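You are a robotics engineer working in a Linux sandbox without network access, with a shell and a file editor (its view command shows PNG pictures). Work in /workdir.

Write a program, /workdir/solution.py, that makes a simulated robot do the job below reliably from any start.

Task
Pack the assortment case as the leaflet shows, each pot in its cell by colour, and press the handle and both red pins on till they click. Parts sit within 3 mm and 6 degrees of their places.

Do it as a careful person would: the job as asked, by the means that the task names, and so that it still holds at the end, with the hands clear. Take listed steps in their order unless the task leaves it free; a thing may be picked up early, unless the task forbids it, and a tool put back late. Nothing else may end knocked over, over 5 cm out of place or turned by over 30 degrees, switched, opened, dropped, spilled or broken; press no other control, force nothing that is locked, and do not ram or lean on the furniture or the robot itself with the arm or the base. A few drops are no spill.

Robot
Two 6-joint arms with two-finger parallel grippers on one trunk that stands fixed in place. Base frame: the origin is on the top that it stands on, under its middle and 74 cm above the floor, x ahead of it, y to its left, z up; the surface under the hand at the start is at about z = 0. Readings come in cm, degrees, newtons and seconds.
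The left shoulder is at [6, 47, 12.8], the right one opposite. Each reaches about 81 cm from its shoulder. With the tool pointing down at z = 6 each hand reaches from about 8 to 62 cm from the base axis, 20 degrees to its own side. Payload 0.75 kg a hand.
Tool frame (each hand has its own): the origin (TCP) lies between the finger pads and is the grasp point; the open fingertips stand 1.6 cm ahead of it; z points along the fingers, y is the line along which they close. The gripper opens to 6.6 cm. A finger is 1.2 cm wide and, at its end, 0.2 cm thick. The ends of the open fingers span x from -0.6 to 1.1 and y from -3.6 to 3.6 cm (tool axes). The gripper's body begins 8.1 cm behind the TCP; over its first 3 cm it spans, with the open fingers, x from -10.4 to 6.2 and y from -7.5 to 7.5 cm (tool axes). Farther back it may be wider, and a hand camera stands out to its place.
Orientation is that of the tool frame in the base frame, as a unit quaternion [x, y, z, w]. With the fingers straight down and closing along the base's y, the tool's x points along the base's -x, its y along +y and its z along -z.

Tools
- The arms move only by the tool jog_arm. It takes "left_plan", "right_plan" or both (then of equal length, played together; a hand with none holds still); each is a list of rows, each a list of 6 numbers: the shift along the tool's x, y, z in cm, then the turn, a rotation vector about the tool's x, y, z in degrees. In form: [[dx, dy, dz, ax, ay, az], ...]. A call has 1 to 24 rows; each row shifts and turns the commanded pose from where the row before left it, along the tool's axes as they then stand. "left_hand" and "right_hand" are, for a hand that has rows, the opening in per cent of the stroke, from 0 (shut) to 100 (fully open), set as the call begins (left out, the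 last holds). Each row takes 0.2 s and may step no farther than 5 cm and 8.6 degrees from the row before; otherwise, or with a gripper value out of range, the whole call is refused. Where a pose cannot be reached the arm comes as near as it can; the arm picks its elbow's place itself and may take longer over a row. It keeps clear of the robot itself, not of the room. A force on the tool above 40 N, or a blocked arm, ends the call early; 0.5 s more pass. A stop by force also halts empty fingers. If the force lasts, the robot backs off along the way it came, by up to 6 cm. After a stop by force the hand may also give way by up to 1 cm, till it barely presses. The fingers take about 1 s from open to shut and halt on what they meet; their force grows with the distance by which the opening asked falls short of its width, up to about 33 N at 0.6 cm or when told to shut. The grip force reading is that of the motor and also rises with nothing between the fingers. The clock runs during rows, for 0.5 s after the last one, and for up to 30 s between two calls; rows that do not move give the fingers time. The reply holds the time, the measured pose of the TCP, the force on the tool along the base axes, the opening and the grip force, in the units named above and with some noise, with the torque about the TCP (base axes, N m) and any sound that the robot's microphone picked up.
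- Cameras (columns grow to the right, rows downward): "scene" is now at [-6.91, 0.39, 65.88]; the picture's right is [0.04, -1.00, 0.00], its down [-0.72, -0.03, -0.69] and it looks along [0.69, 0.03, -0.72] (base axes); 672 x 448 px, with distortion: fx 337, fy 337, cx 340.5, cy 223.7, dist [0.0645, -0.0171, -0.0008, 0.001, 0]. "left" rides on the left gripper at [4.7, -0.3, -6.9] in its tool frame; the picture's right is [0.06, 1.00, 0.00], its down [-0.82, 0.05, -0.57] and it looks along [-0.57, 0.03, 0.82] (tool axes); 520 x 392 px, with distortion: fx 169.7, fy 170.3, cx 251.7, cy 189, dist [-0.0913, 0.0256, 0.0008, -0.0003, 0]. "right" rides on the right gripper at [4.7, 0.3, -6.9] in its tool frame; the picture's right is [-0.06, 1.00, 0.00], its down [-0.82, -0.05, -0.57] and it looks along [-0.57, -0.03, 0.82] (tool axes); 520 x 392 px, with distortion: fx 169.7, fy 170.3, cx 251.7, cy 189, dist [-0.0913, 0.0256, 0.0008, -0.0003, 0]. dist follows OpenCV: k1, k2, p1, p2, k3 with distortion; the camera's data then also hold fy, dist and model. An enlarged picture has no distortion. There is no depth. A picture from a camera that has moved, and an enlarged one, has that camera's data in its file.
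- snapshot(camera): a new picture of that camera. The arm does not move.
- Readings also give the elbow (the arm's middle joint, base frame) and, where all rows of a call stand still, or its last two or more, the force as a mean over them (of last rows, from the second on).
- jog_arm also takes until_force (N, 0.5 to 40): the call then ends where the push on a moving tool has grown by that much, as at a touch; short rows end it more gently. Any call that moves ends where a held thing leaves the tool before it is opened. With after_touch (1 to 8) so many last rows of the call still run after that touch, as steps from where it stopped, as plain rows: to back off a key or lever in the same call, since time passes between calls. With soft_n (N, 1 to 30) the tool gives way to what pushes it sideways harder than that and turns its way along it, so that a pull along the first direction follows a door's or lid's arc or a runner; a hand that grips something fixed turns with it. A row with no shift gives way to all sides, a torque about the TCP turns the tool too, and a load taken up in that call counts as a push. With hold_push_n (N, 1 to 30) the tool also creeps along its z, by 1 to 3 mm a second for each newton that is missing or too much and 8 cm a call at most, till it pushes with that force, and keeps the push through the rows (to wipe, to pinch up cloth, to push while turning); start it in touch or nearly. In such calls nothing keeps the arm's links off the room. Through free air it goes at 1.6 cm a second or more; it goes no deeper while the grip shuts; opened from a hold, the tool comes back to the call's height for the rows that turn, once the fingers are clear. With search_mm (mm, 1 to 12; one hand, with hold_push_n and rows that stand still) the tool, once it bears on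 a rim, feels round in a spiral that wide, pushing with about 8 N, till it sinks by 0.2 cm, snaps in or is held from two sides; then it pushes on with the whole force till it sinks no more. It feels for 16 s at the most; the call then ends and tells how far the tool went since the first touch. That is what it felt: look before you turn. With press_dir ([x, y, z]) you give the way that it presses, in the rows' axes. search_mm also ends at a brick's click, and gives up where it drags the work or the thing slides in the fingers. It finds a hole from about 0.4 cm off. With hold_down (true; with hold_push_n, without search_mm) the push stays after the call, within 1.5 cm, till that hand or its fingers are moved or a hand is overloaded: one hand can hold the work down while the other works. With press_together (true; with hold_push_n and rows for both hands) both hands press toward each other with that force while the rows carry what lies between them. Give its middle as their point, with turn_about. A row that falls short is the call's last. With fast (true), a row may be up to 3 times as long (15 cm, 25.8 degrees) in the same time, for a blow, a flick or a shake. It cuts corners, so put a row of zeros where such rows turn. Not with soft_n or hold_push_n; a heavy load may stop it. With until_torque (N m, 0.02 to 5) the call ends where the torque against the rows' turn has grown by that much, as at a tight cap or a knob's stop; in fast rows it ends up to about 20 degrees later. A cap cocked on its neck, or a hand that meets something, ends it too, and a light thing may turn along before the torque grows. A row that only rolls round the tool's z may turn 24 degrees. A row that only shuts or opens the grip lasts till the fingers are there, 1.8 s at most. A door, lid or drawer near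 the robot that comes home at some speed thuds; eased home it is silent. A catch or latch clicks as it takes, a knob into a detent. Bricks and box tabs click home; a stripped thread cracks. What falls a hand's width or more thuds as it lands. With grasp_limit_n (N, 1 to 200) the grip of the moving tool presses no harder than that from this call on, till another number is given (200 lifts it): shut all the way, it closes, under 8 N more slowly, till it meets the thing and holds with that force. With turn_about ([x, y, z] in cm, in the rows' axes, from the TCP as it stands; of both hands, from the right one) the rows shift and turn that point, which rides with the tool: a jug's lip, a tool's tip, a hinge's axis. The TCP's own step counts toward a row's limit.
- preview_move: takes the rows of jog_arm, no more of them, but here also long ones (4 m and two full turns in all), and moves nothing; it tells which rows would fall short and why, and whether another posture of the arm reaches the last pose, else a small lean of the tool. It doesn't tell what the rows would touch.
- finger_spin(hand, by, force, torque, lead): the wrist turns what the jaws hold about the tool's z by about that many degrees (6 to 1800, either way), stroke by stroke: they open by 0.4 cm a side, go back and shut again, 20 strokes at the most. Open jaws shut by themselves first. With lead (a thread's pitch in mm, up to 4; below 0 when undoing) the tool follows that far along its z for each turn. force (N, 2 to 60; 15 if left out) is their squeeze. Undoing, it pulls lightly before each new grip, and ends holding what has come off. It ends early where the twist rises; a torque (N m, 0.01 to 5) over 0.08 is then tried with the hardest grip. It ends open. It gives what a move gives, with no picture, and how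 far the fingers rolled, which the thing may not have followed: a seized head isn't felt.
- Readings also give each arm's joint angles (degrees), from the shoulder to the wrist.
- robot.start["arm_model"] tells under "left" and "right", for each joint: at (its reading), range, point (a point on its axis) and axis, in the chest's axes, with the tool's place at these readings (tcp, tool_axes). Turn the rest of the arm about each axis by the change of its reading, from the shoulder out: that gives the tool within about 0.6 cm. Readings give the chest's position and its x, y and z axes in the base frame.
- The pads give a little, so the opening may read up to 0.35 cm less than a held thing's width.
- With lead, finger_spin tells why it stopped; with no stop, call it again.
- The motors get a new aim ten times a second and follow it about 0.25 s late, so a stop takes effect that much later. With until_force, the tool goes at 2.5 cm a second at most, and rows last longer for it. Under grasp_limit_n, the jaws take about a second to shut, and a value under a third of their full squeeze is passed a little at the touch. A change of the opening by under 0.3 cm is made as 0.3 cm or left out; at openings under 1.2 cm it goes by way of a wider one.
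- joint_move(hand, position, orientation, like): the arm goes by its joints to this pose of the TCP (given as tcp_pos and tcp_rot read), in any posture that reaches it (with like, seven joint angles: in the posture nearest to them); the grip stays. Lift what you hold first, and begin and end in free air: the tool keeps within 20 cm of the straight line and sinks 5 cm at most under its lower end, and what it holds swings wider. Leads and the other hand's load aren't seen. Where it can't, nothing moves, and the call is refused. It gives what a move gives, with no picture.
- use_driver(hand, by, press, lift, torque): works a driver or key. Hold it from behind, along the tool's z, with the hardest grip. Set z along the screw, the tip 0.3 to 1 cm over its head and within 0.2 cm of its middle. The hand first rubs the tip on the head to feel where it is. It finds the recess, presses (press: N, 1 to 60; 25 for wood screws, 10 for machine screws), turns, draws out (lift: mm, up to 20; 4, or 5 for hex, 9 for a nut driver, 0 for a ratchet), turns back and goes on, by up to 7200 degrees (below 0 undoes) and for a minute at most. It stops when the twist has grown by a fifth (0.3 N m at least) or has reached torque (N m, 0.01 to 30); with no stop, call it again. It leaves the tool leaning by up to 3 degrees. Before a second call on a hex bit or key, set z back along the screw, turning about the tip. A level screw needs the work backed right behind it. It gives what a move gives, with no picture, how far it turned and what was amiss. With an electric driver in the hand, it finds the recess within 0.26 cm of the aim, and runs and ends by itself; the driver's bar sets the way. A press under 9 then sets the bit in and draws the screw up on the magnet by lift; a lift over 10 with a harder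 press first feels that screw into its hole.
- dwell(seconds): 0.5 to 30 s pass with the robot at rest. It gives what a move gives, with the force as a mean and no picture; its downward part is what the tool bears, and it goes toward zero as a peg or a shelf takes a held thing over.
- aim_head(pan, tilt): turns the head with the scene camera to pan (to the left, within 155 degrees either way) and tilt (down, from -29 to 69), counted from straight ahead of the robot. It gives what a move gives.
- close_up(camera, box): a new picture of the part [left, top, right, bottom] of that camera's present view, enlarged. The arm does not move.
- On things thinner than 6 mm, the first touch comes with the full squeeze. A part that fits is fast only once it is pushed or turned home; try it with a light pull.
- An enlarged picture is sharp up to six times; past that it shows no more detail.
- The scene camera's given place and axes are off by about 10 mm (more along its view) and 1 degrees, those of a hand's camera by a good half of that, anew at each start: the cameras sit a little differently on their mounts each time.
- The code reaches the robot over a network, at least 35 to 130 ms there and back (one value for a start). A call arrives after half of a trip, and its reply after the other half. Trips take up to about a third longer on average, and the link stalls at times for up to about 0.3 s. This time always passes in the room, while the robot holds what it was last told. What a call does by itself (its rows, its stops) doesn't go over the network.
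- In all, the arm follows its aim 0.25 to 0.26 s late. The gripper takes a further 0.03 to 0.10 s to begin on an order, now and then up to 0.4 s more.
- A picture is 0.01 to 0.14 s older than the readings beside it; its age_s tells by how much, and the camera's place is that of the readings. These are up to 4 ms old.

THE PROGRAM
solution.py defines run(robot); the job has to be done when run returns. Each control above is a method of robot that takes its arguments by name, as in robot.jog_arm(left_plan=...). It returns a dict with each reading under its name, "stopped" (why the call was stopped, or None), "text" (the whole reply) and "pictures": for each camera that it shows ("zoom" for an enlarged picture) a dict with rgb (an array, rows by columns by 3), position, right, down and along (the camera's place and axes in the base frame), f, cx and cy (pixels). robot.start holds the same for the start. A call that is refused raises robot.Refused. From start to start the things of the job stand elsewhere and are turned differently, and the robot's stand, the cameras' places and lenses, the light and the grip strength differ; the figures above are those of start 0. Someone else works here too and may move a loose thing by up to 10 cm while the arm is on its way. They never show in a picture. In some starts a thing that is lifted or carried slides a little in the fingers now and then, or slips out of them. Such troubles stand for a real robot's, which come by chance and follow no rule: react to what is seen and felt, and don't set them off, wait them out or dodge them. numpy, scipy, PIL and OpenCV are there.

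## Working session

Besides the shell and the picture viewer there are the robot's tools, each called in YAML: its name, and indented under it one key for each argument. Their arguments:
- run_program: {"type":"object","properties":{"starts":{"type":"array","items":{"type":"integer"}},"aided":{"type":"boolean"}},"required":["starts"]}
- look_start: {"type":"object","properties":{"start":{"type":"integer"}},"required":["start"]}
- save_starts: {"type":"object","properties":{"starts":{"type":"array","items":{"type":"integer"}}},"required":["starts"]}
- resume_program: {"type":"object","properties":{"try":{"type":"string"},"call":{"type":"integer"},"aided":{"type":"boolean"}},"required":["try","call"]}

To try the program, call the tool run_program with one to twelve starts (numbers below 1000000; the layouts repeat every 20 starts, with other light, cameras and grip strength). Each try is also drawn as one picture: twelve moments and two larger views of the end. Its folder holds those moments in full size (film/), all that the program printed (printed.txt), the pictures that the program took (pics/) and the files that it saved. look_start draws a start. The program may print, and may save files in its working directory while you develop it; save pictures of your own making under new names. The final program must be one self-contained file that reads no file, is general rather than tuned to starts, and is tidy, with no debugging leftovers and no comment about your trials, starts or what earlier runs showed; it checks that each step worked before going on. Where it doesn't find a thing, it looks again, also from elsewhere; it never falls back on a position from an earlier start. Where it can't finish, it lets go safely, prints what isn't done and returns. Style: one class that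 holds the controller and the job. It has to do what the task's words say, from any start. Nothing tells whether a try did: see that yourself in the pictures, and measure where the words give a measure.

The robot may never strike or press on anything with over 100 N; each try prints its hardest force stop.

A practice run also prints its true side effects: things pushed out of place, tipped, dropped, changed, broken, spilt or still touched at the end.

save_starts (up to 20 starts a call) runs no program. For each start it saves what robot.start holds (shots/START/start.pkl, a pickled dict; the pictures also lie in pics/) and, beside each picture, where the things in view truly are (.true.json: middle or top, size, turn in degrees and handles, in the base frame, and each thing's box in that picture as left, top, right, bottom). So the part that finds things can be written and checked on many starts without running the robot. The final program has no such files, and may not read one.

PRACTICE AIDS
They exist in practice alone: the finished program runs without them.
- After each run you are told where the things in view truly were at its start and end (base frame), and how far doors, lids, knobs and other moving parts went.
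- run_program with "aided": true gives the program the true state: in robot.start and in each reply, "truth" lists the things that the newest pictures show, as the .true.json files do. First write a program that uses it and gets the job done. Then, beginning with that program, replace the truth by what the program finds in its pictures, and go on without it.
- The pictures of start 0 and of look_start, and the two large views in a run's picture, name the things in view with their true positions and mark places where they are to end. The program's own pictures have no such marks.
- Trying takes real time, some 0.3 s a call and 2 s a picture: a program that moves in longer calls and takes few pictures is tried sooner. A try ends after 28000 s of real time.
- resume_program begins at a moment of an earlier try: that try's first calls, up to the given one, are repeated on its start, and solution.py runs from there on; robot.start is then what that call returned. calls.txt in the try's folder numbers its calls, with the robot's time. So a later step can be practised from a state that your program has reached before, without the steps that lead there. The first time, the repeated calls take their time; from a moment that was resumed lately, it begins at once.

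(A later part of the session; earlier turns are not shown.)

```bash
cd /workdir && cat src/30_vision.py
```

```text
    # ------------------------------------------------------------------ the world model

    def place(self, name, T, parent=None, solids=None):
        """Puts a named frame at a pose in its parent, and gives it a shape if solids are named."""
        self.frames[name] = (parent, T)
        if solids is not None:
            self.shapes[name] = self.prepare(solids)

    def where(self, name):
        parent, T = self.frames[name]
        return T if parent is None else self.where(parent) @ T

    def rides_on(self, name, other):
        return name is not None and (name == other or self.rides_on(self.frames[name][0], other))

    @staticmethod
    def prepare(solids):
        """Works out the faces of blocks and rods and a dense set of points along their edges."""
        solids = sorted(solids, key=lambda solid: solid[0])
        planes, rods, edges, hull = [], [], [], []

        def add(points, along, first, second, length):
            n = len(points)
            stretch = len(edges) * 32 + (np.arange(n) * np.ceil(length / 4) // n)
            if material != "blind" and length < 100:
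                parts = [np.broadcast_to(v, (n, 3)) for v in (points, along, first, second)]
                edges.append(np.column_stack(parts + [np.full(n, rounding), np.full(n, index),
                                                      stretch, np.full(n, length / n)]))

        for index, (kind, size, material, rounding) in enumerate(solids):
            if kind == "block":
                cube, faces = size.reshape(2, 2, 2, 3), {}
                for axis, side in itertools.product(range(3), range(2)):
                    a, b, c, d = np.take(cube, side, axis).reshape(4, 3)
                    normal, middle = unit(np.cross(d - a, c - b)), (a + b + c + d) / 4
                    normal = normal * np.sign(normal @ (middle - size.mean(0)))
                    faces[axis, side] = np.r_[normal, normal @ middle]
                planes.append(list(faces.values()))
                for (i, j), s, t in itertools.product(((0, 1), (0, 2), (1, 2)), range(2), range(2)):
                    a, b = np.take(np.take(cube, t, j), s, i)
                    length = np.linalg.norm(b - a)
                    n = int(min(length, 100) / 0.08) + 1
                    points = a + np.outer((np.arange(n) + 0.5) / n, b - a)
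                    add(points, unit(b - a), faces[i, s][:3], faces[j, t][:3], length)
                hull += list(size)
            else:
                x, y, low, high, radius = size
                rods.append(np.r_[size, material == "blind"])
                n = int(radius * 20) + 4
                for (z, side), quarter in itertools.product(((low, -1), (high, 1)), range(4)):
                    angle = (quarter + np.arange(n) / n) * np.pi / 2
                    out = np.column_stack([np.cos(angle), np.sin(angle), 0 * angle])
                    add([x, y, z] + radius * out, np.cross(Z, out), side * Z, out, radius * np.pi / 2)
                hull += list(box((x - radius, x + radius), (y - radius, y + radius), (low, high), "")[1])
        middle, half = (np.max(hull, 0) + np.min(hull, 0)) / 2, np.ptp(hull, axis=0) / 2
        return {"solids": solids, "planes": np.array(planes, np.float32).reshape(-1, 6, 4),
                "rods": np.array(rods).reshape(-1, 6), "edges": np.vstack(edges + [np.zeros((0, 16))]),
                "materials": np.array([MATERIALS.index(solid[2]) for solid in solids]),
                "middle": middle, "half": half, "radius": np.linalg.norm(hull - middle, axis=1).max()}

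    @staticmethod
    def pierce(shape, eye, rays):
        """Where rays enter each solid of a shape: distances (inf for a miss) and face normals."""
        rays = np.where(np.abs(rays) < 1e-9, 1e-9, rays)
        planes, rods = shape["planes"], shape["rods"]
        slope = planes[:, :, :3] @ rays.T.astype(np.float32)
        slope[slope == 0] = 1e-9
        cross = (planes[:, :, 3] - planes[:, :, :3] @ eye.astype(np.float32))[:, :, None] / slope
        entries = np.where(slope < 0, cross, -np.inf)
        enter, leave = entries.max(1), np.where(slope > 0, cross, np.inf).min(1)
        normals = np.take_along_axis(planes[:, :, :3], entries.argmax(1)[:, :, None], 1)
        offset = eye[:2] - rods[:, :2]
        a, b = (rays[:, :2] ** 2).sum(1), offset @ rays[:, :2].T
        room = b * b - a * ((offset ** 2).sum(1) - rods[:, 4] ** 2)[:, None]
        root = np.sqrt(np.maximum(room, 0))
        caps = (rods[:, 2:4, None] - eye[2]) / rays[:, 2]
        wall = (-b - root) / a
        radial = (offset[:, None] + wall[:, :, None] * rays[:, :2]) / rods[:, 4, None, None]
        radial = np.concatenate([radial, 0 * wall[:, :, None]], 2)
        facing = np.where((wall > caps.min(1))[:, :, None], radial, -np.sign(rays[:, 2:]) * Z)
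        enter = np.vstack([enter, np.maximum(wall, caps.min(1))])
        leave = np.vstack([leave, np.minimum((-b + root) / a, caps.max(1))])
        return np.where((enter < leave) & (enter > 0), enter, np.inf), np.vstack([normals, facing])

    def render(self, picture, pixels):
        """Casts rays through pixels: the solid each meets, its material, colour, veil of glass and depth."""
        C, n = self.where(picture["frame"]), len(pixels)
        rays = self.rays(picture, pixels)
        depth, tint = np.full(n, np.inf), np.full(n, np.inf)
        solid, material, up = np.full(n, -1), np.full(n, BLIND), np.zeros(n)
        for number, (name, shape) in enumerate(self.shapes.items()):
            T = self.where(name)
            toward = carry(T, shape["middle"]) - C[:3, 3]
            near = np.flatnonzero(toward @ toward - np.maximum(rays @ toward, 0) ** 2 < shape["radius"] ** 2)
            if not len(near):
                continue
            reach, normals = self.pierce(shape, carry(inverse(T), C[:3, 3]), rays[near] @ T[:3, :3])
            clear = shape["materials"] == GLASS
            tint[near] = np.minimum(tint[near], reach[clear].min(0, initial=np.inf))
            reach[clear] = np.inf
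            first, column = reach.argmin(0), np.arange(len(near))
            closer = reach[first, column] < depth[near]
            hit, first, column = near[closer], first[closer], column[closer]
            depth[hit], solid[hit] = reach[first, column], number * 1000 + first
            material[hit], up[hit] = shape["materials"][first], normals[first, column] @ T[2, :3]
        colour = PALETTE[material] * (0.6 + 0.4 * np.maximum(up, 0))[:, None]
        tinted = tint < depth
        colour[tinted] = 0.65 * colour[tinted] + 0.35 * PALETTE[GLASS]
        return solid, material, colour, tinted, depth

    # ------------------------------------------------------------------ fitting the model to pictures

    def project(self, picture, points):
        p = carry(inverse(self.where(picture["frame"])), points)
        return p[..., :2] / np.maximum(p[..., 2:], 1e-3) * picture["f"] + picture["centre"]

    def rays(self, picture, pixels):
        flat = (np.atleast_2d(pixels) - picture["centre"]) / picture["f"]
        return unit(np.column_stack([flat, np.ones(len(flat))])) @ self.where(picture["frame"])[:3, :3].T

    def outline(self, name, eye):
        """Edge points of a shape that face the eye: place, direction, solid, stretch and spacing."""
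        shape, T = self.shapes[name], self.where(name)
        eye, E = carry(inverse(T), eye), shape["edges"]
        view = unit(E[:, :3] - eye)
        first, second = (E[:, 6:9] * view).sum(1) < 0, (E[:, 9:12] * view).sum(1) < 0
        corner, rim = E[:, 6:9] + E[:, 9:12], unit(np.cross(E[:, 3:6], view))
        out = np.where((first & second)[:, None], unit(corner), rim * np.sign((rim * corner).sum(1))[:, None])
        rows = [np.column_stack([E[:, :3] + E[:, 12:13] * (out - corner), E[:, 3:6], E[:, 13:]])[first | second]]
        for k, (x, y, low, high, radius, blind) in enumerate(shape["rods"]):
            distance, n = np.hypot(eye[0] - x, eye[1] - y), int((high - low) / 0.08)
            for side in (-1, 1) if distance > radius and n and not blind else ():
                angle = np.arctan2(eye[1] - y, eye[0] - x) + side * np.arccos(radius / distance)
                row = [x + radius * np.cos(angle), y + radius * np.sin(angle), low, 0, 0, 1,
                       len(shape["planes"]) + k, -4 * k - 2 + side, 0.08]
                rows.append(row + np.outer(np.arange(n) + 0.5, np.eye(9)[2] * (high - low) / n))
        rows = np.vstack(rows)
        return carry(T, rows[:, :3]), rows[:, 3:6] @ T[:3, :3].T, rows[:, 6].astype(int), rows[:, 7], rows[:, 8]

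    def probes(self, picture, names):
        """The model's edge points that the picture should show, with the colour step across each."""
        C, size = self.where(picture["frame"]), np.array(picture["rgb"].shape[1::-1])
        found = [np.zeros((0, 11))]
        for name in names:
            number = list(self.shapes).index(name)
            points, along, solid, stretch, spacing = self.outline(name, C[:3, 3])
            pixels = self.project(picture, points)
            run = (self.project(picture, points + 0.01 * along) - pixels) * 100
            _, which, counts = np.unique(stretch, return_inverse=True, return_counts=True)
            covered = np.linalg.norm(run, axis=1) * spacing
            pitch = np.clip(covered * counts[which] / 7, 2 if name in self.parts else 4, 7)
            keep = np.arange(len(points)) * 0.618034 % 1 < covered / pitch
            keep &= ((pixels > 4) & (pixels < size - 5)).all(1) & ((points - C[:3, 3]) @ C[:3, 2] > 2)
            material = self.shapes[name]["materials"][solid]
            keep &= material != JAR
            firm = (material != GLASS) | (solid < len(self.shapes[name]["planes"]))
            found.append(np.column_stack([points, pixels, unit(run) @ [[0, 1], [-1, 0]], number * 1000 + solid,
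                                          number * 1e6 + stretch, material, firm])[keep])
        F = np.vstack(found)
        pixels, normals, own = F[:, 3:5], F[:, 5:7], F[:, 7].astype(int)
        solid, material, colour, tinted, _ = (v.reshape(2, len(F), *v.shape[1:]) for v in self.render(
            picture, np.vstack([pixels - 1.2 * normals, pixels + 1.2 * normals])))
        step = tone(colour[1]) - tone(colour[0])
        seen = np.where(F[:, 9] == GLASS, tinted[0] != tinted[1], (solid == own).any(0))
        vivid = np.isin(F[:, 9], [MATERIALS.index(colour) for colour in CAPS])
        seen &= (material != BLIND).all(0) & (np.linalg.norm(step, axis=1) > 0.1) & ~(vivid & (material[0] == material[1]))
        return {"points": F[seen, :3], "pixels": pixels[seen], "normals": normals[seen], "step": step[seen],
                "solid": own[seen], "stretch": F[seen, 8], "firm": F[seen, 10] > 0, "play": 0.028 + 0.014 * vivid[seen]}

    @staticmethod
    def edge_hits(picture, probes, reach):
        """The best few picture edges across each probe: their offsets in pixels and their worth."""
        normals, expected = probes["normals"], probes["step"]
        half = int(reach.max()) + 4
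        line = probes["pixels"][:, None] + np.arange(-half, half + 1)[:, None] * normals[:, None]
        along = (normals @ [[0, 1], [-1, 0]])[:, None]
        profile = sum(cv2.remap(picture["rgb"], (line + k * along).astype(np.float32), None, cv2.INTER_LINEAR,
                                borderMode=cv2.BORDER_REPLICATE) for k in (-1.5, 0, 1.5)) / 3
        profile = cv2.GaussianBlur(profile, (5, 1), 0.8)
        sharp = np.linalg.norm(profile[:, 3:-1] - profile[:, 1:-3], axis=2)
        step = tone(profile[:, 5:-1]) - tone(profile[:, 1:-5])
        agree = np.maximum((step * unit(expected)[:, None]).sum(2), 0)
        worth = (agree / (np.linalg.norm(step, axis=2) + 1e-6)) ** 2
        worth *= np.minimum(agree / (0.5 * np.linalg.norm(expected, axis=1))[:, None], 1) ** 2
        before, peak, after = sharp[:, :-2], sharp[:, 1:-1], sharp[:, 2:]
        offsets = np.arange(3 - half, half - 2) + np.clip(
            (after - before) / np.maximum(2 * (2 * peak - before - after), 1e-6), -0.5, 0.5)
        worth *= (peak >= before) & (peak > after) & (np.abs(offsets) < reach[:, None])
        best = np.argsort(-worth, 1)[:, :4]
        return np.take_along_axis(offsets, best, 1), np.take_along_axis(worth, best, 1)

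    def sensitivity(self, picture, probes, free):
        """How far each probe moves across its edge, in pixels, per twist of each free frame."""
        C, points, normals = self.where(picture["frame"]), probes["points"], probes["normals"]
        p = carry(inverse(C), points)
        slope = np.column_stack([normals, -(normals * p[:, :2]).sum(1) / p[:, 2]]) * picture["f"] / p[:, 2:]
        slope, columns = slope @ C[:3, :3].T, []
        for frame in free:
            T = self.where(frame)
            moves = np.array([self.rides_on(name, frame) for name in self.shapes], float)
            sign = moves[probes["solid"] // 1000] - self.rides_on(picture["frame"], frame)
            local = slope @ T[:3, :3] * sign[:, None]
            columns += [local, np.cross(carry(inverse(T), points), local)]
        return np.hstack(columns), picture["f"] / p[:, 2]

    def fit(self, pictures, names, free):
        """Moves the free frames till the edges of the named shapes lie on those in the pictures.

        free maps each frame to a square root of its pose's covariance.  Returns these roots as they
        are afterwards, and for each shape how many of its edge points matched, out of how many, and a score.
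        """
        starts = {frame: self.frames[frame][1] for frame in free}
        root = block_diag(*free.values())
        state, identity = np.zeros(root.shape[1]), np.eye(root.shape[1])
        information, result = identity, {name: np.zeros(3) for name in names}
        tries = int(np.clip(80 * np.linalg.norm(root), 24, 90))
        for looseness, count in ((1.0, tries), (0.15, 4), (0.0, 1)):
            rows = []
            for picture in pictures:
                probes = self.probes(picture, [name for name in names if name != picture.get("skip")])
                if len(probes["solid"]):
                    J, scale = self.sensitivity(picture, probes, free)
                    A, blur = J @ root, np.hypot(0.8, probes["play"] * scale)
                    reach = np.minimum(3 * looseness * np.linalg.norm(A, axis=1), 70) + 2 + 2 * blur
                    _, stretch, counts = np.unique(probes["stretch"], return_inverse=True, return_counts=True)
                    share = 1 / (1 + counts[stretch] * (0.15 + (0.02 * scale) ** 2))
                    rows.append((A, *self.edge_hits(picture, probes, reach), share, blur,
                                 np.where(probes["firm"], probes["solid"] // 1000, -1)))
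            if not rows:
                break
            A, offsets, worth, share, blur, owner = (np.concatenate(column) for column in zip(*rows))
            sway = np.linalg.norm(A, axis=1) * looseness
            guesses = self.random.normal(size=(count, len(state))) * looseness
            guesses[0] = 0
            for heat in (0.5, 0.35, 0.25, 0.17, 0.11, 0.07, 0.04, 0.02, 0, 0):
                width = np.hypot(blur, heat * sway)
                miss = offsets - (guesses @ A.T)[:, :, None]
                belief = worth * np.exp(-0.5 * (miss / width[:, None]) ** 2)
                total = belief.sum(2) + 1e-9
                weight = total / (total + 0.15) * share * (blur / width) ** 2 / 0.4
                matrices = identity + (A.T * weight[:, None]) @ A
                pull = (weight * (belief * miss).sum(2) / total) @ A - state - guesses
                guesses = guesses + np.linalg.solve(matrices, pull[:, :, None])[:, :, 0]
            scores = (np.log1p(total / 0.15) - 0.7) * np.sqrt(share)
            best = np.argmax(scores.sum(1) - 0.5 * ((state + guesses) ** 2).sum(1))
            state, information = state + guesses[best], matrices[best]
            for frame, twist in zip(free, (root @ state).reshape(-1, 6)):
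                self.frames[frame] = (self.frames[frame][0], starts[frame] @ nudge(twist))
            for name in names:
                own = owner == list(self.shapes).index(name)
                result[name] = np.array([(total[best, own] > 0.2).sum(), own.sum(), scores[best, own].sum()])
        after = root @ np.linalg.cholesky(np.linalg.inv(information))
        roots = {frame: np.linalg.qr(after[6 * k:6 * k + 6].T, "r").T for k, frame in enumerate(free)}
        return roots, result
```

```bash
cd /workdir && cat src/40_look.py src/45_search.py
```

```text
    # ------------------------------------------------------------------ looking

    @staticmethod
    def camera_pose(view):
        axes = Rotation.from_matrix(np.array([view["right"], view["down"], view["along"]]).T)
        return pose(view["position"], axes.as_matrix())

    def picture(self, camera, point=None, width=20.0):
        """A new picture without distortion; given a point, an enlarged one of that width around it."""
        frame, (f, centre, size) = f"{camera} camera", self.lenses[camera]
        if point is None:
            view = self.ask("snapshot", camera=camera)["pictures"][camera]
        else:
            p = carry(inverse(self.where(frame)), point)
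            half = size * np.clip(f * width / max(p[2], 1) / size[0], 1 / 6, 1) / 2
            middle = np.clip(p[:2] / max(p[2], 1) * f + centre, half, size - half)
            corners = np.r_[middle - half, middle + half].round().astype(int).tolist()
            view = self.ask("close_up", camera=camera, box=corners)["pictures"]["zoom"]
        rgb = np.ascontiguousarray(view["rgb"])
        if view.get("dist") is not None:
            lens = np.array([[view["f"], 0, view["cx"]], [0, view["fy"], view["cy"]], [0, 0, 1]])
            plain = np.array([[view["f"], 0, view["cx"]], [0, view["f"], view["cy"]], [0, 0, 1]])
            rgb = cv2.undistort(rgb, lens, np.array(view["dist"], float), None, plain)
        return {"rgb": rgb.astype(np.float32), "f": view["f"], "centre": np.array([view["cx"], view["cy"]]),
                "frame": frame, "read": self.camera_pose(view)}

    def flatten(self, picture, T, xs, ys):
        """Samples a picture on a grid in the x-y plane of a pose."""
        grid = np.stack([*np.meshgrid(xs, ys, indexing="ij"), np.zeros((len(xs), len(ys)))], -1)
        pixels = self.project(picture, carry(T, grid)).astype(np.float32)
        return cv2.remap(picture["rgb"], pixels, None, cv2.INTER_LINEAR, borderMode=cv2.BORDER_REPLICATE)

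    def landmarks(self):
        """The shapes whose places are known well enough to steer by."""
        sure = [name for name, kind in self.parts.items() if "lid" not in kind and name not in self.held.values()
                and np.linalg.norm(self.doubt[name][:3]) < 0.2]
        return ["board", "case"] + sure

    @staticmethod
    def share(match, names):
        """The share of some shapes' edge points that were found; a few points alone count for little."""
        found, sought, _ = sum(match[name] for name in names)
        return found / max(sought, 24)

    def views(self, hand, name, scene):
        """The hand's picture, an enlarged one of a part if that shows more, and the scene camera's if asked."""
        pictures = [self.picture(hand)]
        self.q[hand] = self.solve(hand, pictures[0]["read"] @ inverse(self.mount[hand]))
        self.draw_arm(hand)
        if name:
            f, centre, size = self.lenses[hand]
            pixels = np.clip(self.project(pictures[0], self.corners(self.shapes[name], self.where(name))), 0, size)
            middle, span = (pixels.max(0) + pixels.min(0)) / 2, ((np.ptp(pixels, axis=0) + 30) / size).max()
            if span < 0.72:
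                point = carry(self.where(f"{hand} camera"), np.r_[middle - centre, f])
                pictures[0]["skip"] = name
                pictures.append(self.picture(hand, point, max(span, 0.36) * size[0]))
        if scene:
            self.place("scene view", pose(), "scene camera")
            picture = self.picture("scene", self.middle(name), 2 * self.shapes[name]["radius"] + 12)
            pictures.append(dict(picture, frame="scene view"))
        return pictures

    def look(self, hand, parts=(), scene=False):
        """Fits the hand and some parts to new pictures.

        Tells for each part whether it was seen, or None if it is hidden.  Unseen parts keep their poses.
        """
        pictures = self.pictures = self.views(hand, parts[0] if parts else None, scene)
        verdicts = dict.fromkeys(parts)
        parts = [name for name in parts if sum(self.probes(picture, [name])["firm"].sum() for picture in pictures) > 24]
        slopes, before = self.expect(hand)
        names = [name for name in self.landmarks() if name not in verdicts] + parts
        fixed = [name for name in names if name != self.held[hand]]
        frames, start = dict(self.frames), self.where(hand)
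        for slack in (1, 9):
            free = {hand: np.linalg.cholesky(before * slack), "case": self.doubt["case"]}
            free.update({name: self.doubt[name] for name in parts})
            free.update({"scene view": spread(0.01, 0.05)} if scene else {})
            roots, match = self.fit(pictures, names, free)
            self.steady[hand] = self.share(match, fixed) > 0.4
            if self.steady[hand]:
                self.error_doubt[hand] *= slack
                self.learn(hand, slopes, before * slack, roots[hand] @ roots[hand].T, gap(start, self.where(hand)))
                break
            self.frames = dict(frames)
        else:
            self.error_doubt[hand][24:, 24:] += np.diag(ARM_DOUBT[24:] ** 2)
            roots, match = self.fit(pictures, parts, {name: self.doubt[name] for name in parts}) if parts else ({}, {})
        for name in parts:
            verdicts[name] = bool(self.share(match, [name]) > 0.45)
            if verdicts[name]:
                self.doubt[name] = widen(roots[name], spread(0.02, 0.2))
            else:
                self.frames[name] = frames[name]
        return verdicts

    def reconsider(self, name, poses, doubt):
        """Fits a part to the last pictures from other poses.  Moves it, and returns True, if one is clearly better."""
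        parent, present = self.frames[name]
        match = self.fit(self.pictures, [name], {name: spread(0.01, 0.1)})[1]
        best = 1.15 * max(match[name][2], 0) + 6, present, self.doubt[name]
        for T in poses:
            self.place(name, T, parent)
            roots, match = self.fit(self.pictures, [name], {name: doubt})
            if match[name][2] > best[0] and self.share(match, [name]) > 0.55:
                best = match[name][2], self.frames[name][1], widen(roots[name], spread(0.05, 0.7))
        self.frames[name], self.doubt[name] = (parent, best[1]), best[2]
        return best[1] is not present

    def leeway(self, name, shift, degrees, axes=None):
        """The doubt in a part's pose from shifts along some axes and turns about them; the kit's if none are given."""
        D = inverse(self.where(name)) @ (pose(self.middle(name)) if axes is None else axes)
        R = D[:3, :3]
        return np.block([[R, np.cross(np.eye(3), D[:3, 3]) @ R], [np.zeros((3, 3)), R]]) @ spread(shift, degrees)

    @staticmethod
    def corners(shape, T):
        return carry(T, shape["middle"] + shape["half"] * list(itertools.product(SIDES, repeat=3)))

    def middle(self, name):
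        return carry(self.where(name), self.shapes[name]["middle"])

    def add_part(self, kind, T, doubt):
        name = next(name for name in (f"{kind} {k}" for k in itertools.count(1)) if name not in self.parts)
        self.parts[name], self.doubt[name] = kind, doubt
        self.place(name, T, None, KINDS[kind].solids)
        return name

    def drop_part(self, name):
        for table in (self.parts, self.doubt, self.frames, self.shapes):
            table.pop(name)

    # ------------------------------------------------------------------ finding the kit

    def find_kit(self):
        """Matches a drawing of the board to the scene picture, and sets the kit frame on it."""
        self.place("board", pose(), None, BOARD)
        self.place("case", pose(), None, CASE)
        self.place("lid", KINDS["lid"].homes[0], None, KINDS["lid"].solids)
        self.doubt["case"] = spread((0.06, 0.06, 0.01), (0.05, 0.05, 0.3))
        arms = {name: self.shapes.pop(name) for name in list(self.shapes) if name.startswith(HANDS)}
        self.place("overhead", pose((6, 0, 1000), np.column_stack([Y, X, -Z])))
        rows, columns = np.mgrid[:64, :156]
        overhead = {"frame": "overhead", "f": 2000, "centre": np.array([78, 32])}
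        drawing = self.render(overhead, np.column_stack([columns.ravel(), rows.ravel()]))[2].reshape(64, 156, 3)
        self.shapes.pop("lid")
        self.shapes.update(arms)
        picture, best = self.picture("scene"), (-1, None)
        self.place("scene camera", picture["read"], "base")
        for yaw in range(-24, 25, 2):
            T, xs, ys = pose(1.2 * Z, about(Z, yaw)), np.arange(0, 75, 0.5), np.arange(-75, 75, 0.5)
            flat = self.flatten(picture, self.where("base") @ T, xs, ys)
            scores = cv2.matchTemplate(*(np.float32(tone(im)) for im in (flat, drawing)), cv2.TM_CCOEFF_NORMED)
            _, score, _, (j, i) = cv2.minMaxLoc(scores)
            best = max(best, (score, T @ pose((xs[i + 20], ys[j + 78], -1.2))), key=lambda pair: pair[0])
        self.place("base", inverse(best[1]))
        self.note(self.reply)
        _, match = self.fit([picture], ["board", "case"], {"scene camera": spread(1.5, 1.2)})
        if best[0] < 0.4 or self.share(match, ["board", "case"]) < 0.3:
            raise Trouble("the kit is not in sight")
        self.place("neighbour", pose(), None, NEIGHBOUR)

    def sharpen_scene_camera(self):
        pictures = [self.picture("scene", (6, y, 2), 40) for y in (24, 0, -24)]
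        free = {"scene camera": spread(0.7, 0.6), "case": self.doubt["case"]}
        self.fit(pictures, ["board", "case"], free)

    def check_kit(self):
        """Follows the board, should it have been pushed."""
        before, picture = self.where("base"), self.picture("scene", (6, 0, 2), 75)
        match = self.fit([picture], ["board", "case"], {"base": spread((0.8, 0.8, 0.001), (0.001, 0.001, 1.5))})[1]
        if self.share(match, ["board", "case"]) < 0.45 or apart(before, self.where("base"))[0] < 0.15:
            self.place("base", before)
        self.note(self.reply)

    def find_camera_mount(self, hand):
        """Finds where the hand's camera truly sits, from the fingers' edges at two openings."""
        camera, doubt = f"{hand} camera", spread(0.6, 0.5)
        for opening in (FULL_OPENING, 2.5):
            self.grip(hand, opening)
            fingers = [f"{hand} finger {side}" for side in SIDES]
            picture = self.picture(hand, carry(self.where(hand), PAD), 16)
            doubt = widen(self.fit([picture], fingers, {camera: doubt})[0][camera], spread(0.02, 0.05))

    def read_leaflet(self):
        """Finds the leaflet by its view from above, and returns the colours of the cells in it."""
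        picture, step = self.picture("scene", (26, 0, 8), 70), 0.1
        plane = pose((25, 0, LEAFLET_HEIGHT), LEAFLET_LEAN)
        xs, ys = np.arange(-16, 16, step), np.arange(-36, 36, step)
        flat = tone(self.flatten(picture, plane, xs, ys))
        flat -= np.median(flat[flat[..., 0] > np.percentile(flat[..., 0], 80)], axis=0)
        u, v = np.mgrid[-40:41, -70:71] * step
        discs = [np.hypot(u - x, v - y) for x, y in LEAFLET_DISCS]
        drawing = np.dstack([-0.4 * ((abs(u) < 3.45) & (abs(v) < 6.45)), 0.7 * (np.min(discs, 0) < 1)])
        features = np.dstack([flat[..., 0], np.hypot(flat[..., 1], flat[..., 2])])
        _, score, _, (j, i) = cv2.minMaxLoc(cv2.matchTemplate(np.float32(features), np.float32(drawing), cv2.TM_CCOEFF_NORMED))
        hues = [np.median(flat[i:i + 81, j:j + 141, 1:][disc < 0.6], axis=0) for disc in discs]
        likeness = unit(hues) @ unit(tone(np.array([COLOURS[colour] for colour in CAPS]))[:, 1:]).T
        if score < 0.5 or likeness.max(1).min() < 0.8:
            raise Trouble("the leaflet cannot be read")
        eye = self.where("scene camera")[:3, 3]
        sight = carry(plane, (xs[i + 40], ys[j + 70], 0)) - eye
        self.place("leaflet", pose(eye + sight * (LEAFLET_HEIGHT - eye[2]) / sight[2], LEAFLET_LEAN), None, LEAFLET)
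        return [CAPS[k] for k in likeness.argmax(1)]

    # ------------------------------------------------------------------ searching for parts

    def evidence(self, picture):
        """On a coarse grid of pixels: depth, and for each material whether it shows where the model has none."""
        small = cv2.resize(picture["rgb"], None, fx=0.5, fy=0.5, interpolation=cv2.INTER_AREA)
        pixels = np.dstack(np.indices(small.shape[:2])[::-1]) * 2 + 0.5
        _, material, colour, _, depth = (v.reshape(*small.shape[:2], *v.shape[1:])
                                         for v in self.render(picture, pixels.reshape(-1, 2)))
        seen, expected = tone(small), tone(colour)
        ground = np.isin(material, [MATERIALS.index("table"), MATERIALS.index("board")])
        seen -= np.median((seen - expected)[ground], axis=0) if ground.any() else 0
        light = np.where(ground, np.clip((seen - expected)[..., 0], -0.3, 0.3), 0)
        seen[..., 0] -= cv2.medianBlur(np.uint8(light * 400 + 128), 61) / 400 - 0.32
        odd = np.where(material == BLIND, np.linalg.norm(seen[..., 1:], axis=2), np.linalg.norm(seen - expected, axis=2))
        miss = np.linalg.norm(seen[:, :, None] - tone(PALETTE), axis=3)
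        for k, strength in itertools.product(map(MATERIALS.index, CAPS), (0.65, 1.3)):
            shade = tone(PALETTE[k]) * (1, strength, strength)
            miss[..., k] = np.minimum(miss[..., k], np.linalg.norm((seen - shade) * (0.5, 1, 1), axis=2))
        for level in (28, 58):
            k = MATERIALS.index("black")
            miss[..., k] = np.minimum(miss[..., k], np.linalg.norm(seen - tone(np.full(3, level)), axis=2))
        votes = np.where((miss < odd[..., None]) & (miss < miss.min(2, keepdims=True) + 0.12), 1.0, -1.0)
        grain = cv2.morphologyEx(seen[..., 0], cv2.MORPH_GRADIENT, np.ones((3, 3)))
        votes[..., JAR], votes[..., GLASS] = np.where(np.maximum(odd, grain * 1.5) > 0.1, 0.5, -0.5), 0
        specks = cv2.morphologyEx(seen[..., 0], cv2.MORPH_BLACKHAT, np.ones((13, 13))) > 0.08
        votes[..., MATERIALS.index("case")] = np.where(specks & (np.linalg.norm(seen[..., 1:], axis=2) < 0.25), 1, -1)
        votes[(material == BLIND) & (odd < 0.5)] = 0
        for known in np.unique(material):
            votes[cv2.dilate(np.uint8(material == known), np.ones((3, 3))) > 0, known] = 0
        return {"rays": self.rays(picture, pixels.reshape(-1, 2)).reshape(small.shape), "depth": depth, "votes": votes}

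    def support(self, picture, evidence, shape, T):
        """The sum of the votes for a shape at a pose, and how many pixels could have voted for it."""
        pixels = np.clip(self.project(picture, self.corners(shape, T)) / 2, 0, 2000).astype(int)
        window = np.s_[pixels[:, 1].min():pixels[:, 1].max() + 1, pixels[:, 0].min():pixels[:, 0].max() + 1]
        rays, eye = evidence["rays"][window].reshape(-1, 3), self.where(picture["frame"])[:3, 3]
        reach = self.pierce(shape, carry(inverse(T), eye), rays @ T[:3, :3])[0]
        reach[shape["materials"] == GLASS] = np.inf
        shown = np.flatnonzero(reach.min(0) < evidence["depth"][window].ravel())
        materials = shape["materials"][reach.argmin(0)[shown]]
        return evidence["votes"][window].reshape(-1, len(MATERIALS))[shown, materials].sum(), (materials != JAR).sum()

    def relief(self):
        """Heights of all that a part could lie on, on a half-centimetre grid about the kit frame."""
        shapes, rows = self.shapes, np.dstack(np.indices((200, 260))[::-1]).reshape(-1, 2)
        self.shapes = {name: shape for name, shape in shapes.items() if not any(
            self.rides_on(name, hand) or name.startswith(hand) for hand in HANDS) and name != "leaflet"}
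        depth = self.render({"frame": "overhead", "f": 2000, "centre": np.array([130, 100])}, rows)[4]
        self.shapes = shapes
        return 1000 - depth.reshape(200, 260) / np.sqrt(1 + ((rows - (130, 100)) ** 2).sum(1) / 4e6).reshape(200, 260)

    @staticmethod
    def rested(shape, T, ray, relief, bounds=(-9, 9)):
        """Shifts a pose along a line of sight till the shape rests on what lies under it."""
        rise = 0.0
        for _ in range(3):
            spots = carry(T, shape["edges"][::8, :3]) + ray * rise / ray[2]
            cells = np.clip(np.round((spots[:, :2] - (6, 0)) * 2 + (100, 130)).astype(int), 0, (199, 259))
            rise = np.clip(rise + np.percentile(relief[cells[:, 0], cells[:, 1]] - spots[:, 2], 90), *bounds)
        return pose(ray * rise / ray[2]) @ T

    def lying_poses(self, kind, shape, eye, ray, relief):
        """Poses in which a part could rest with its anchor on a line of sight."""
        poses, step = [], 15 if shape["radius"] < 8 else 5
        for rest in kind.rests:
            for yaw in range(0, 360, step) if kind.turns == 2 or abs(rest[2, 2]) < 0.99 else [0]:
                R = about(Z, yaw) @ rest[:3, :3]
                T = self.rested(shape, pose(eye + ray * (3 - eye[2]) / ray[2] - R @ kind.anchor, R), ray, relief)
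                x, y, z = carry(T, kind.anchor)
                if z < 9 and -28 < x < 34 and -45 < y < 55:
                    poses.append(T)
        return poses

    def try_pose(self, kind, T, doubt, picture, evidence):
        """Fits a new part from a pose.  Returns a score, which is 0 if it does not match, and its pose."""
        name = self.add_part(kind, T, doubt)
        match = self.fit([picture], [name], {name: doubt})[1]
        strayed = np.linalg.norm(np.linalg.solve(doubt, gap(T, self.where(name))))
        T, shape = self.where(name), self.shapes[name]
        self.drop_part(name)
        votes, area = self.support(picture, evidence, shape, T)
        share, vivid = self.share(match, [name]), KINDS[kind].colour in CAPS
        sound = share > 0.5 and votes > 0.4 * area or share > 0.58 and not vivid
        return sound * (strayed < 5) * (max(votes, 0) + 4 * match[name][0]) * np.exp(-strayed ** 2 / 60), T

    def spot_at_home(self, kind, picture, evidence):
        """The pose of one more part of a kind that a picture shows in its rack."""
        model, shape = KINDS[kind], self.prepare(KINDS[kind].solids)
        for T in model.homes:
            votes, area = self.support(picture, evidence, shape, T)
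            free = all(np.linalg.norm(self.where(name)[:3, 3] - T[:3, 3]) > 1.5 for name in self.parts)
            if free and area and (votes > 0.2 * area or model.colour not in CAPS):
                score, fitted = self.try_pose(kind, T, spread((0.15, 0.15, 0.02), (0.3, 1.5 if 'divider' in kind else 0.3, 1.5)), picture, evidence)
                if score and apart(T, fitted)[0] < 0.5:
                    return fitted

    def spot_loose(self, kind, picture, evidence):
        """The pose of one more part of a kind that a picture shows, wherever it lies."""
        model, shape = KINDS[kind], self.prepare(KINDS[kind].solids)
        mask = np.uint8(evidence["votes"][..., MATERIALS.index(model.colour)] > 0)
        eye, relief, guesses = self.where(picture["frame"])[:3, 3], self.relief(), []
        blobs = np.zeros((0, 3))
        for size in (2, 3 + 2 * int(0.12 * picture["f"] / eye[2])):
            _, _, stats, centres = cv2.connectedComponentsWithStats(cv2.morphologyEx(mask, cv2.MORPH_OPEN, np.ones((size, size))))
            new = [(*centre, area) for centre, area in zip(centres[1:], stats[1:, 4])
                   if (np.hypot(*(blobs[:, :2] - centre).T) > 2).all()]
            blobs = np.vstack([blobs, np.reshape(new, (-1, 3))])
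        rays = self.rays(picture, blobs[:, :2] * 2 - 0.5)
        misfit = np.abs(np.log(blobs[:, 2] * (2 * eye[2] / rays[:, 2] / picture["f"]) ** 2 / model.area))
        for blob in np.argsort(misfit)[:12]:
            if rays[blob, 2] < -0.2 and misfit[blob] < 1.8:
                poses = self.lying_poses(model, shape, eye, rays[blob], relief)
                guesses += [(self.support(picture, evidence, shape, T)[0], T) for T in poses]
        distinct = []
        for votes, T in sorted(guesses, key=lambda pair: -pair[0]):
            if votes > 0 and len(distinct) < 8 and all(np.any(np.array(apart(T, other)) > (3, 20)) for other in distinct):
                distinct.append(T)
        fits = [self.try_pose(kind, T, self.resting_doubt(kind, T), picture, evidence) for T in distinct]
        score, T = max(fits, key=lambda pair: pair[0], default=(0, None))
        return self.rested(shape, T, carry(T, model.anchor) - eye, relief, (-0.3, 1)) if score else None

    @staticmethod
    def resting_doubt(kind, T):
        """How far a part that was put down somehow may be from a guessed pose."""
        level = abs(T[2, 2]) > 0.99
        root = spread((0.6, 0.6, 0.3), (0.7, 0.7, 8) if level else 8)
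        middle = T[:3, :3] @ KINDS[kind].anchor
        root[:3, 3:] = np.cross(np.eye(3), middle) @ root[3:, 3:]
        return block_diag(T[:3, :3].T, T[:3, :3].T) @ root

    def missing(self):
        return list((self.kit - Counter(self.parts.values())).elements())

    def gather(self, pictures):
        """Adds to the model the missing parts that some pictures show: first those in the racks."""
        for picture in pictures:
            evidence = self.evidence(picture)
            for kind in self.missing():
                T = self.spot_at_home(kind, picture, evidence)
                if T is not None:
                    self.add_part(kind, T, spread((0.1, 0.1, 0.02), 0.7))
        for picture in pictures:
            for kind in self.missing():
                T = self.spot_loose(kind, picture, self.evidence(picture))
                if T is not None and picture["frame"] == "scene camera":
                    closer = self.picture("scene", carry(T, KINDS[kind].anchor), 30)
                    T = self.spot_loose(kind, closer, self.evidence(closer))
                if T is not None:
                    self.add_part(kind, T, self.resting_doubt(kind, T))

    def search(self, kind=None):
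        """Looks for missing parts with the scene camera; for one of the given kind, also with the hands."""
        for hand in HANDS:
            self.park(hand)
        self.gather([self.picture("scene", (4, y, 0), 58) for y in (-28, 28, 0)])
        if kind in self.missing():
            self.gather([self.picture("scene")])
        for x, y in ((8, 28), (8, -28), (4, 8), (4, -8), (-12, 18), (-12, -18)):
            if kind not in self.missing():
                return
            hand = HANDS[y < 0]
            self.travel(hand, self.viewpoint(hand, pose((x, y, 0)), 18), FULL_OPENING)
            self.look(hand)
            if self.steady[hand]:
                self.gather([self.picture(hand)])
            self.park(hand)
```

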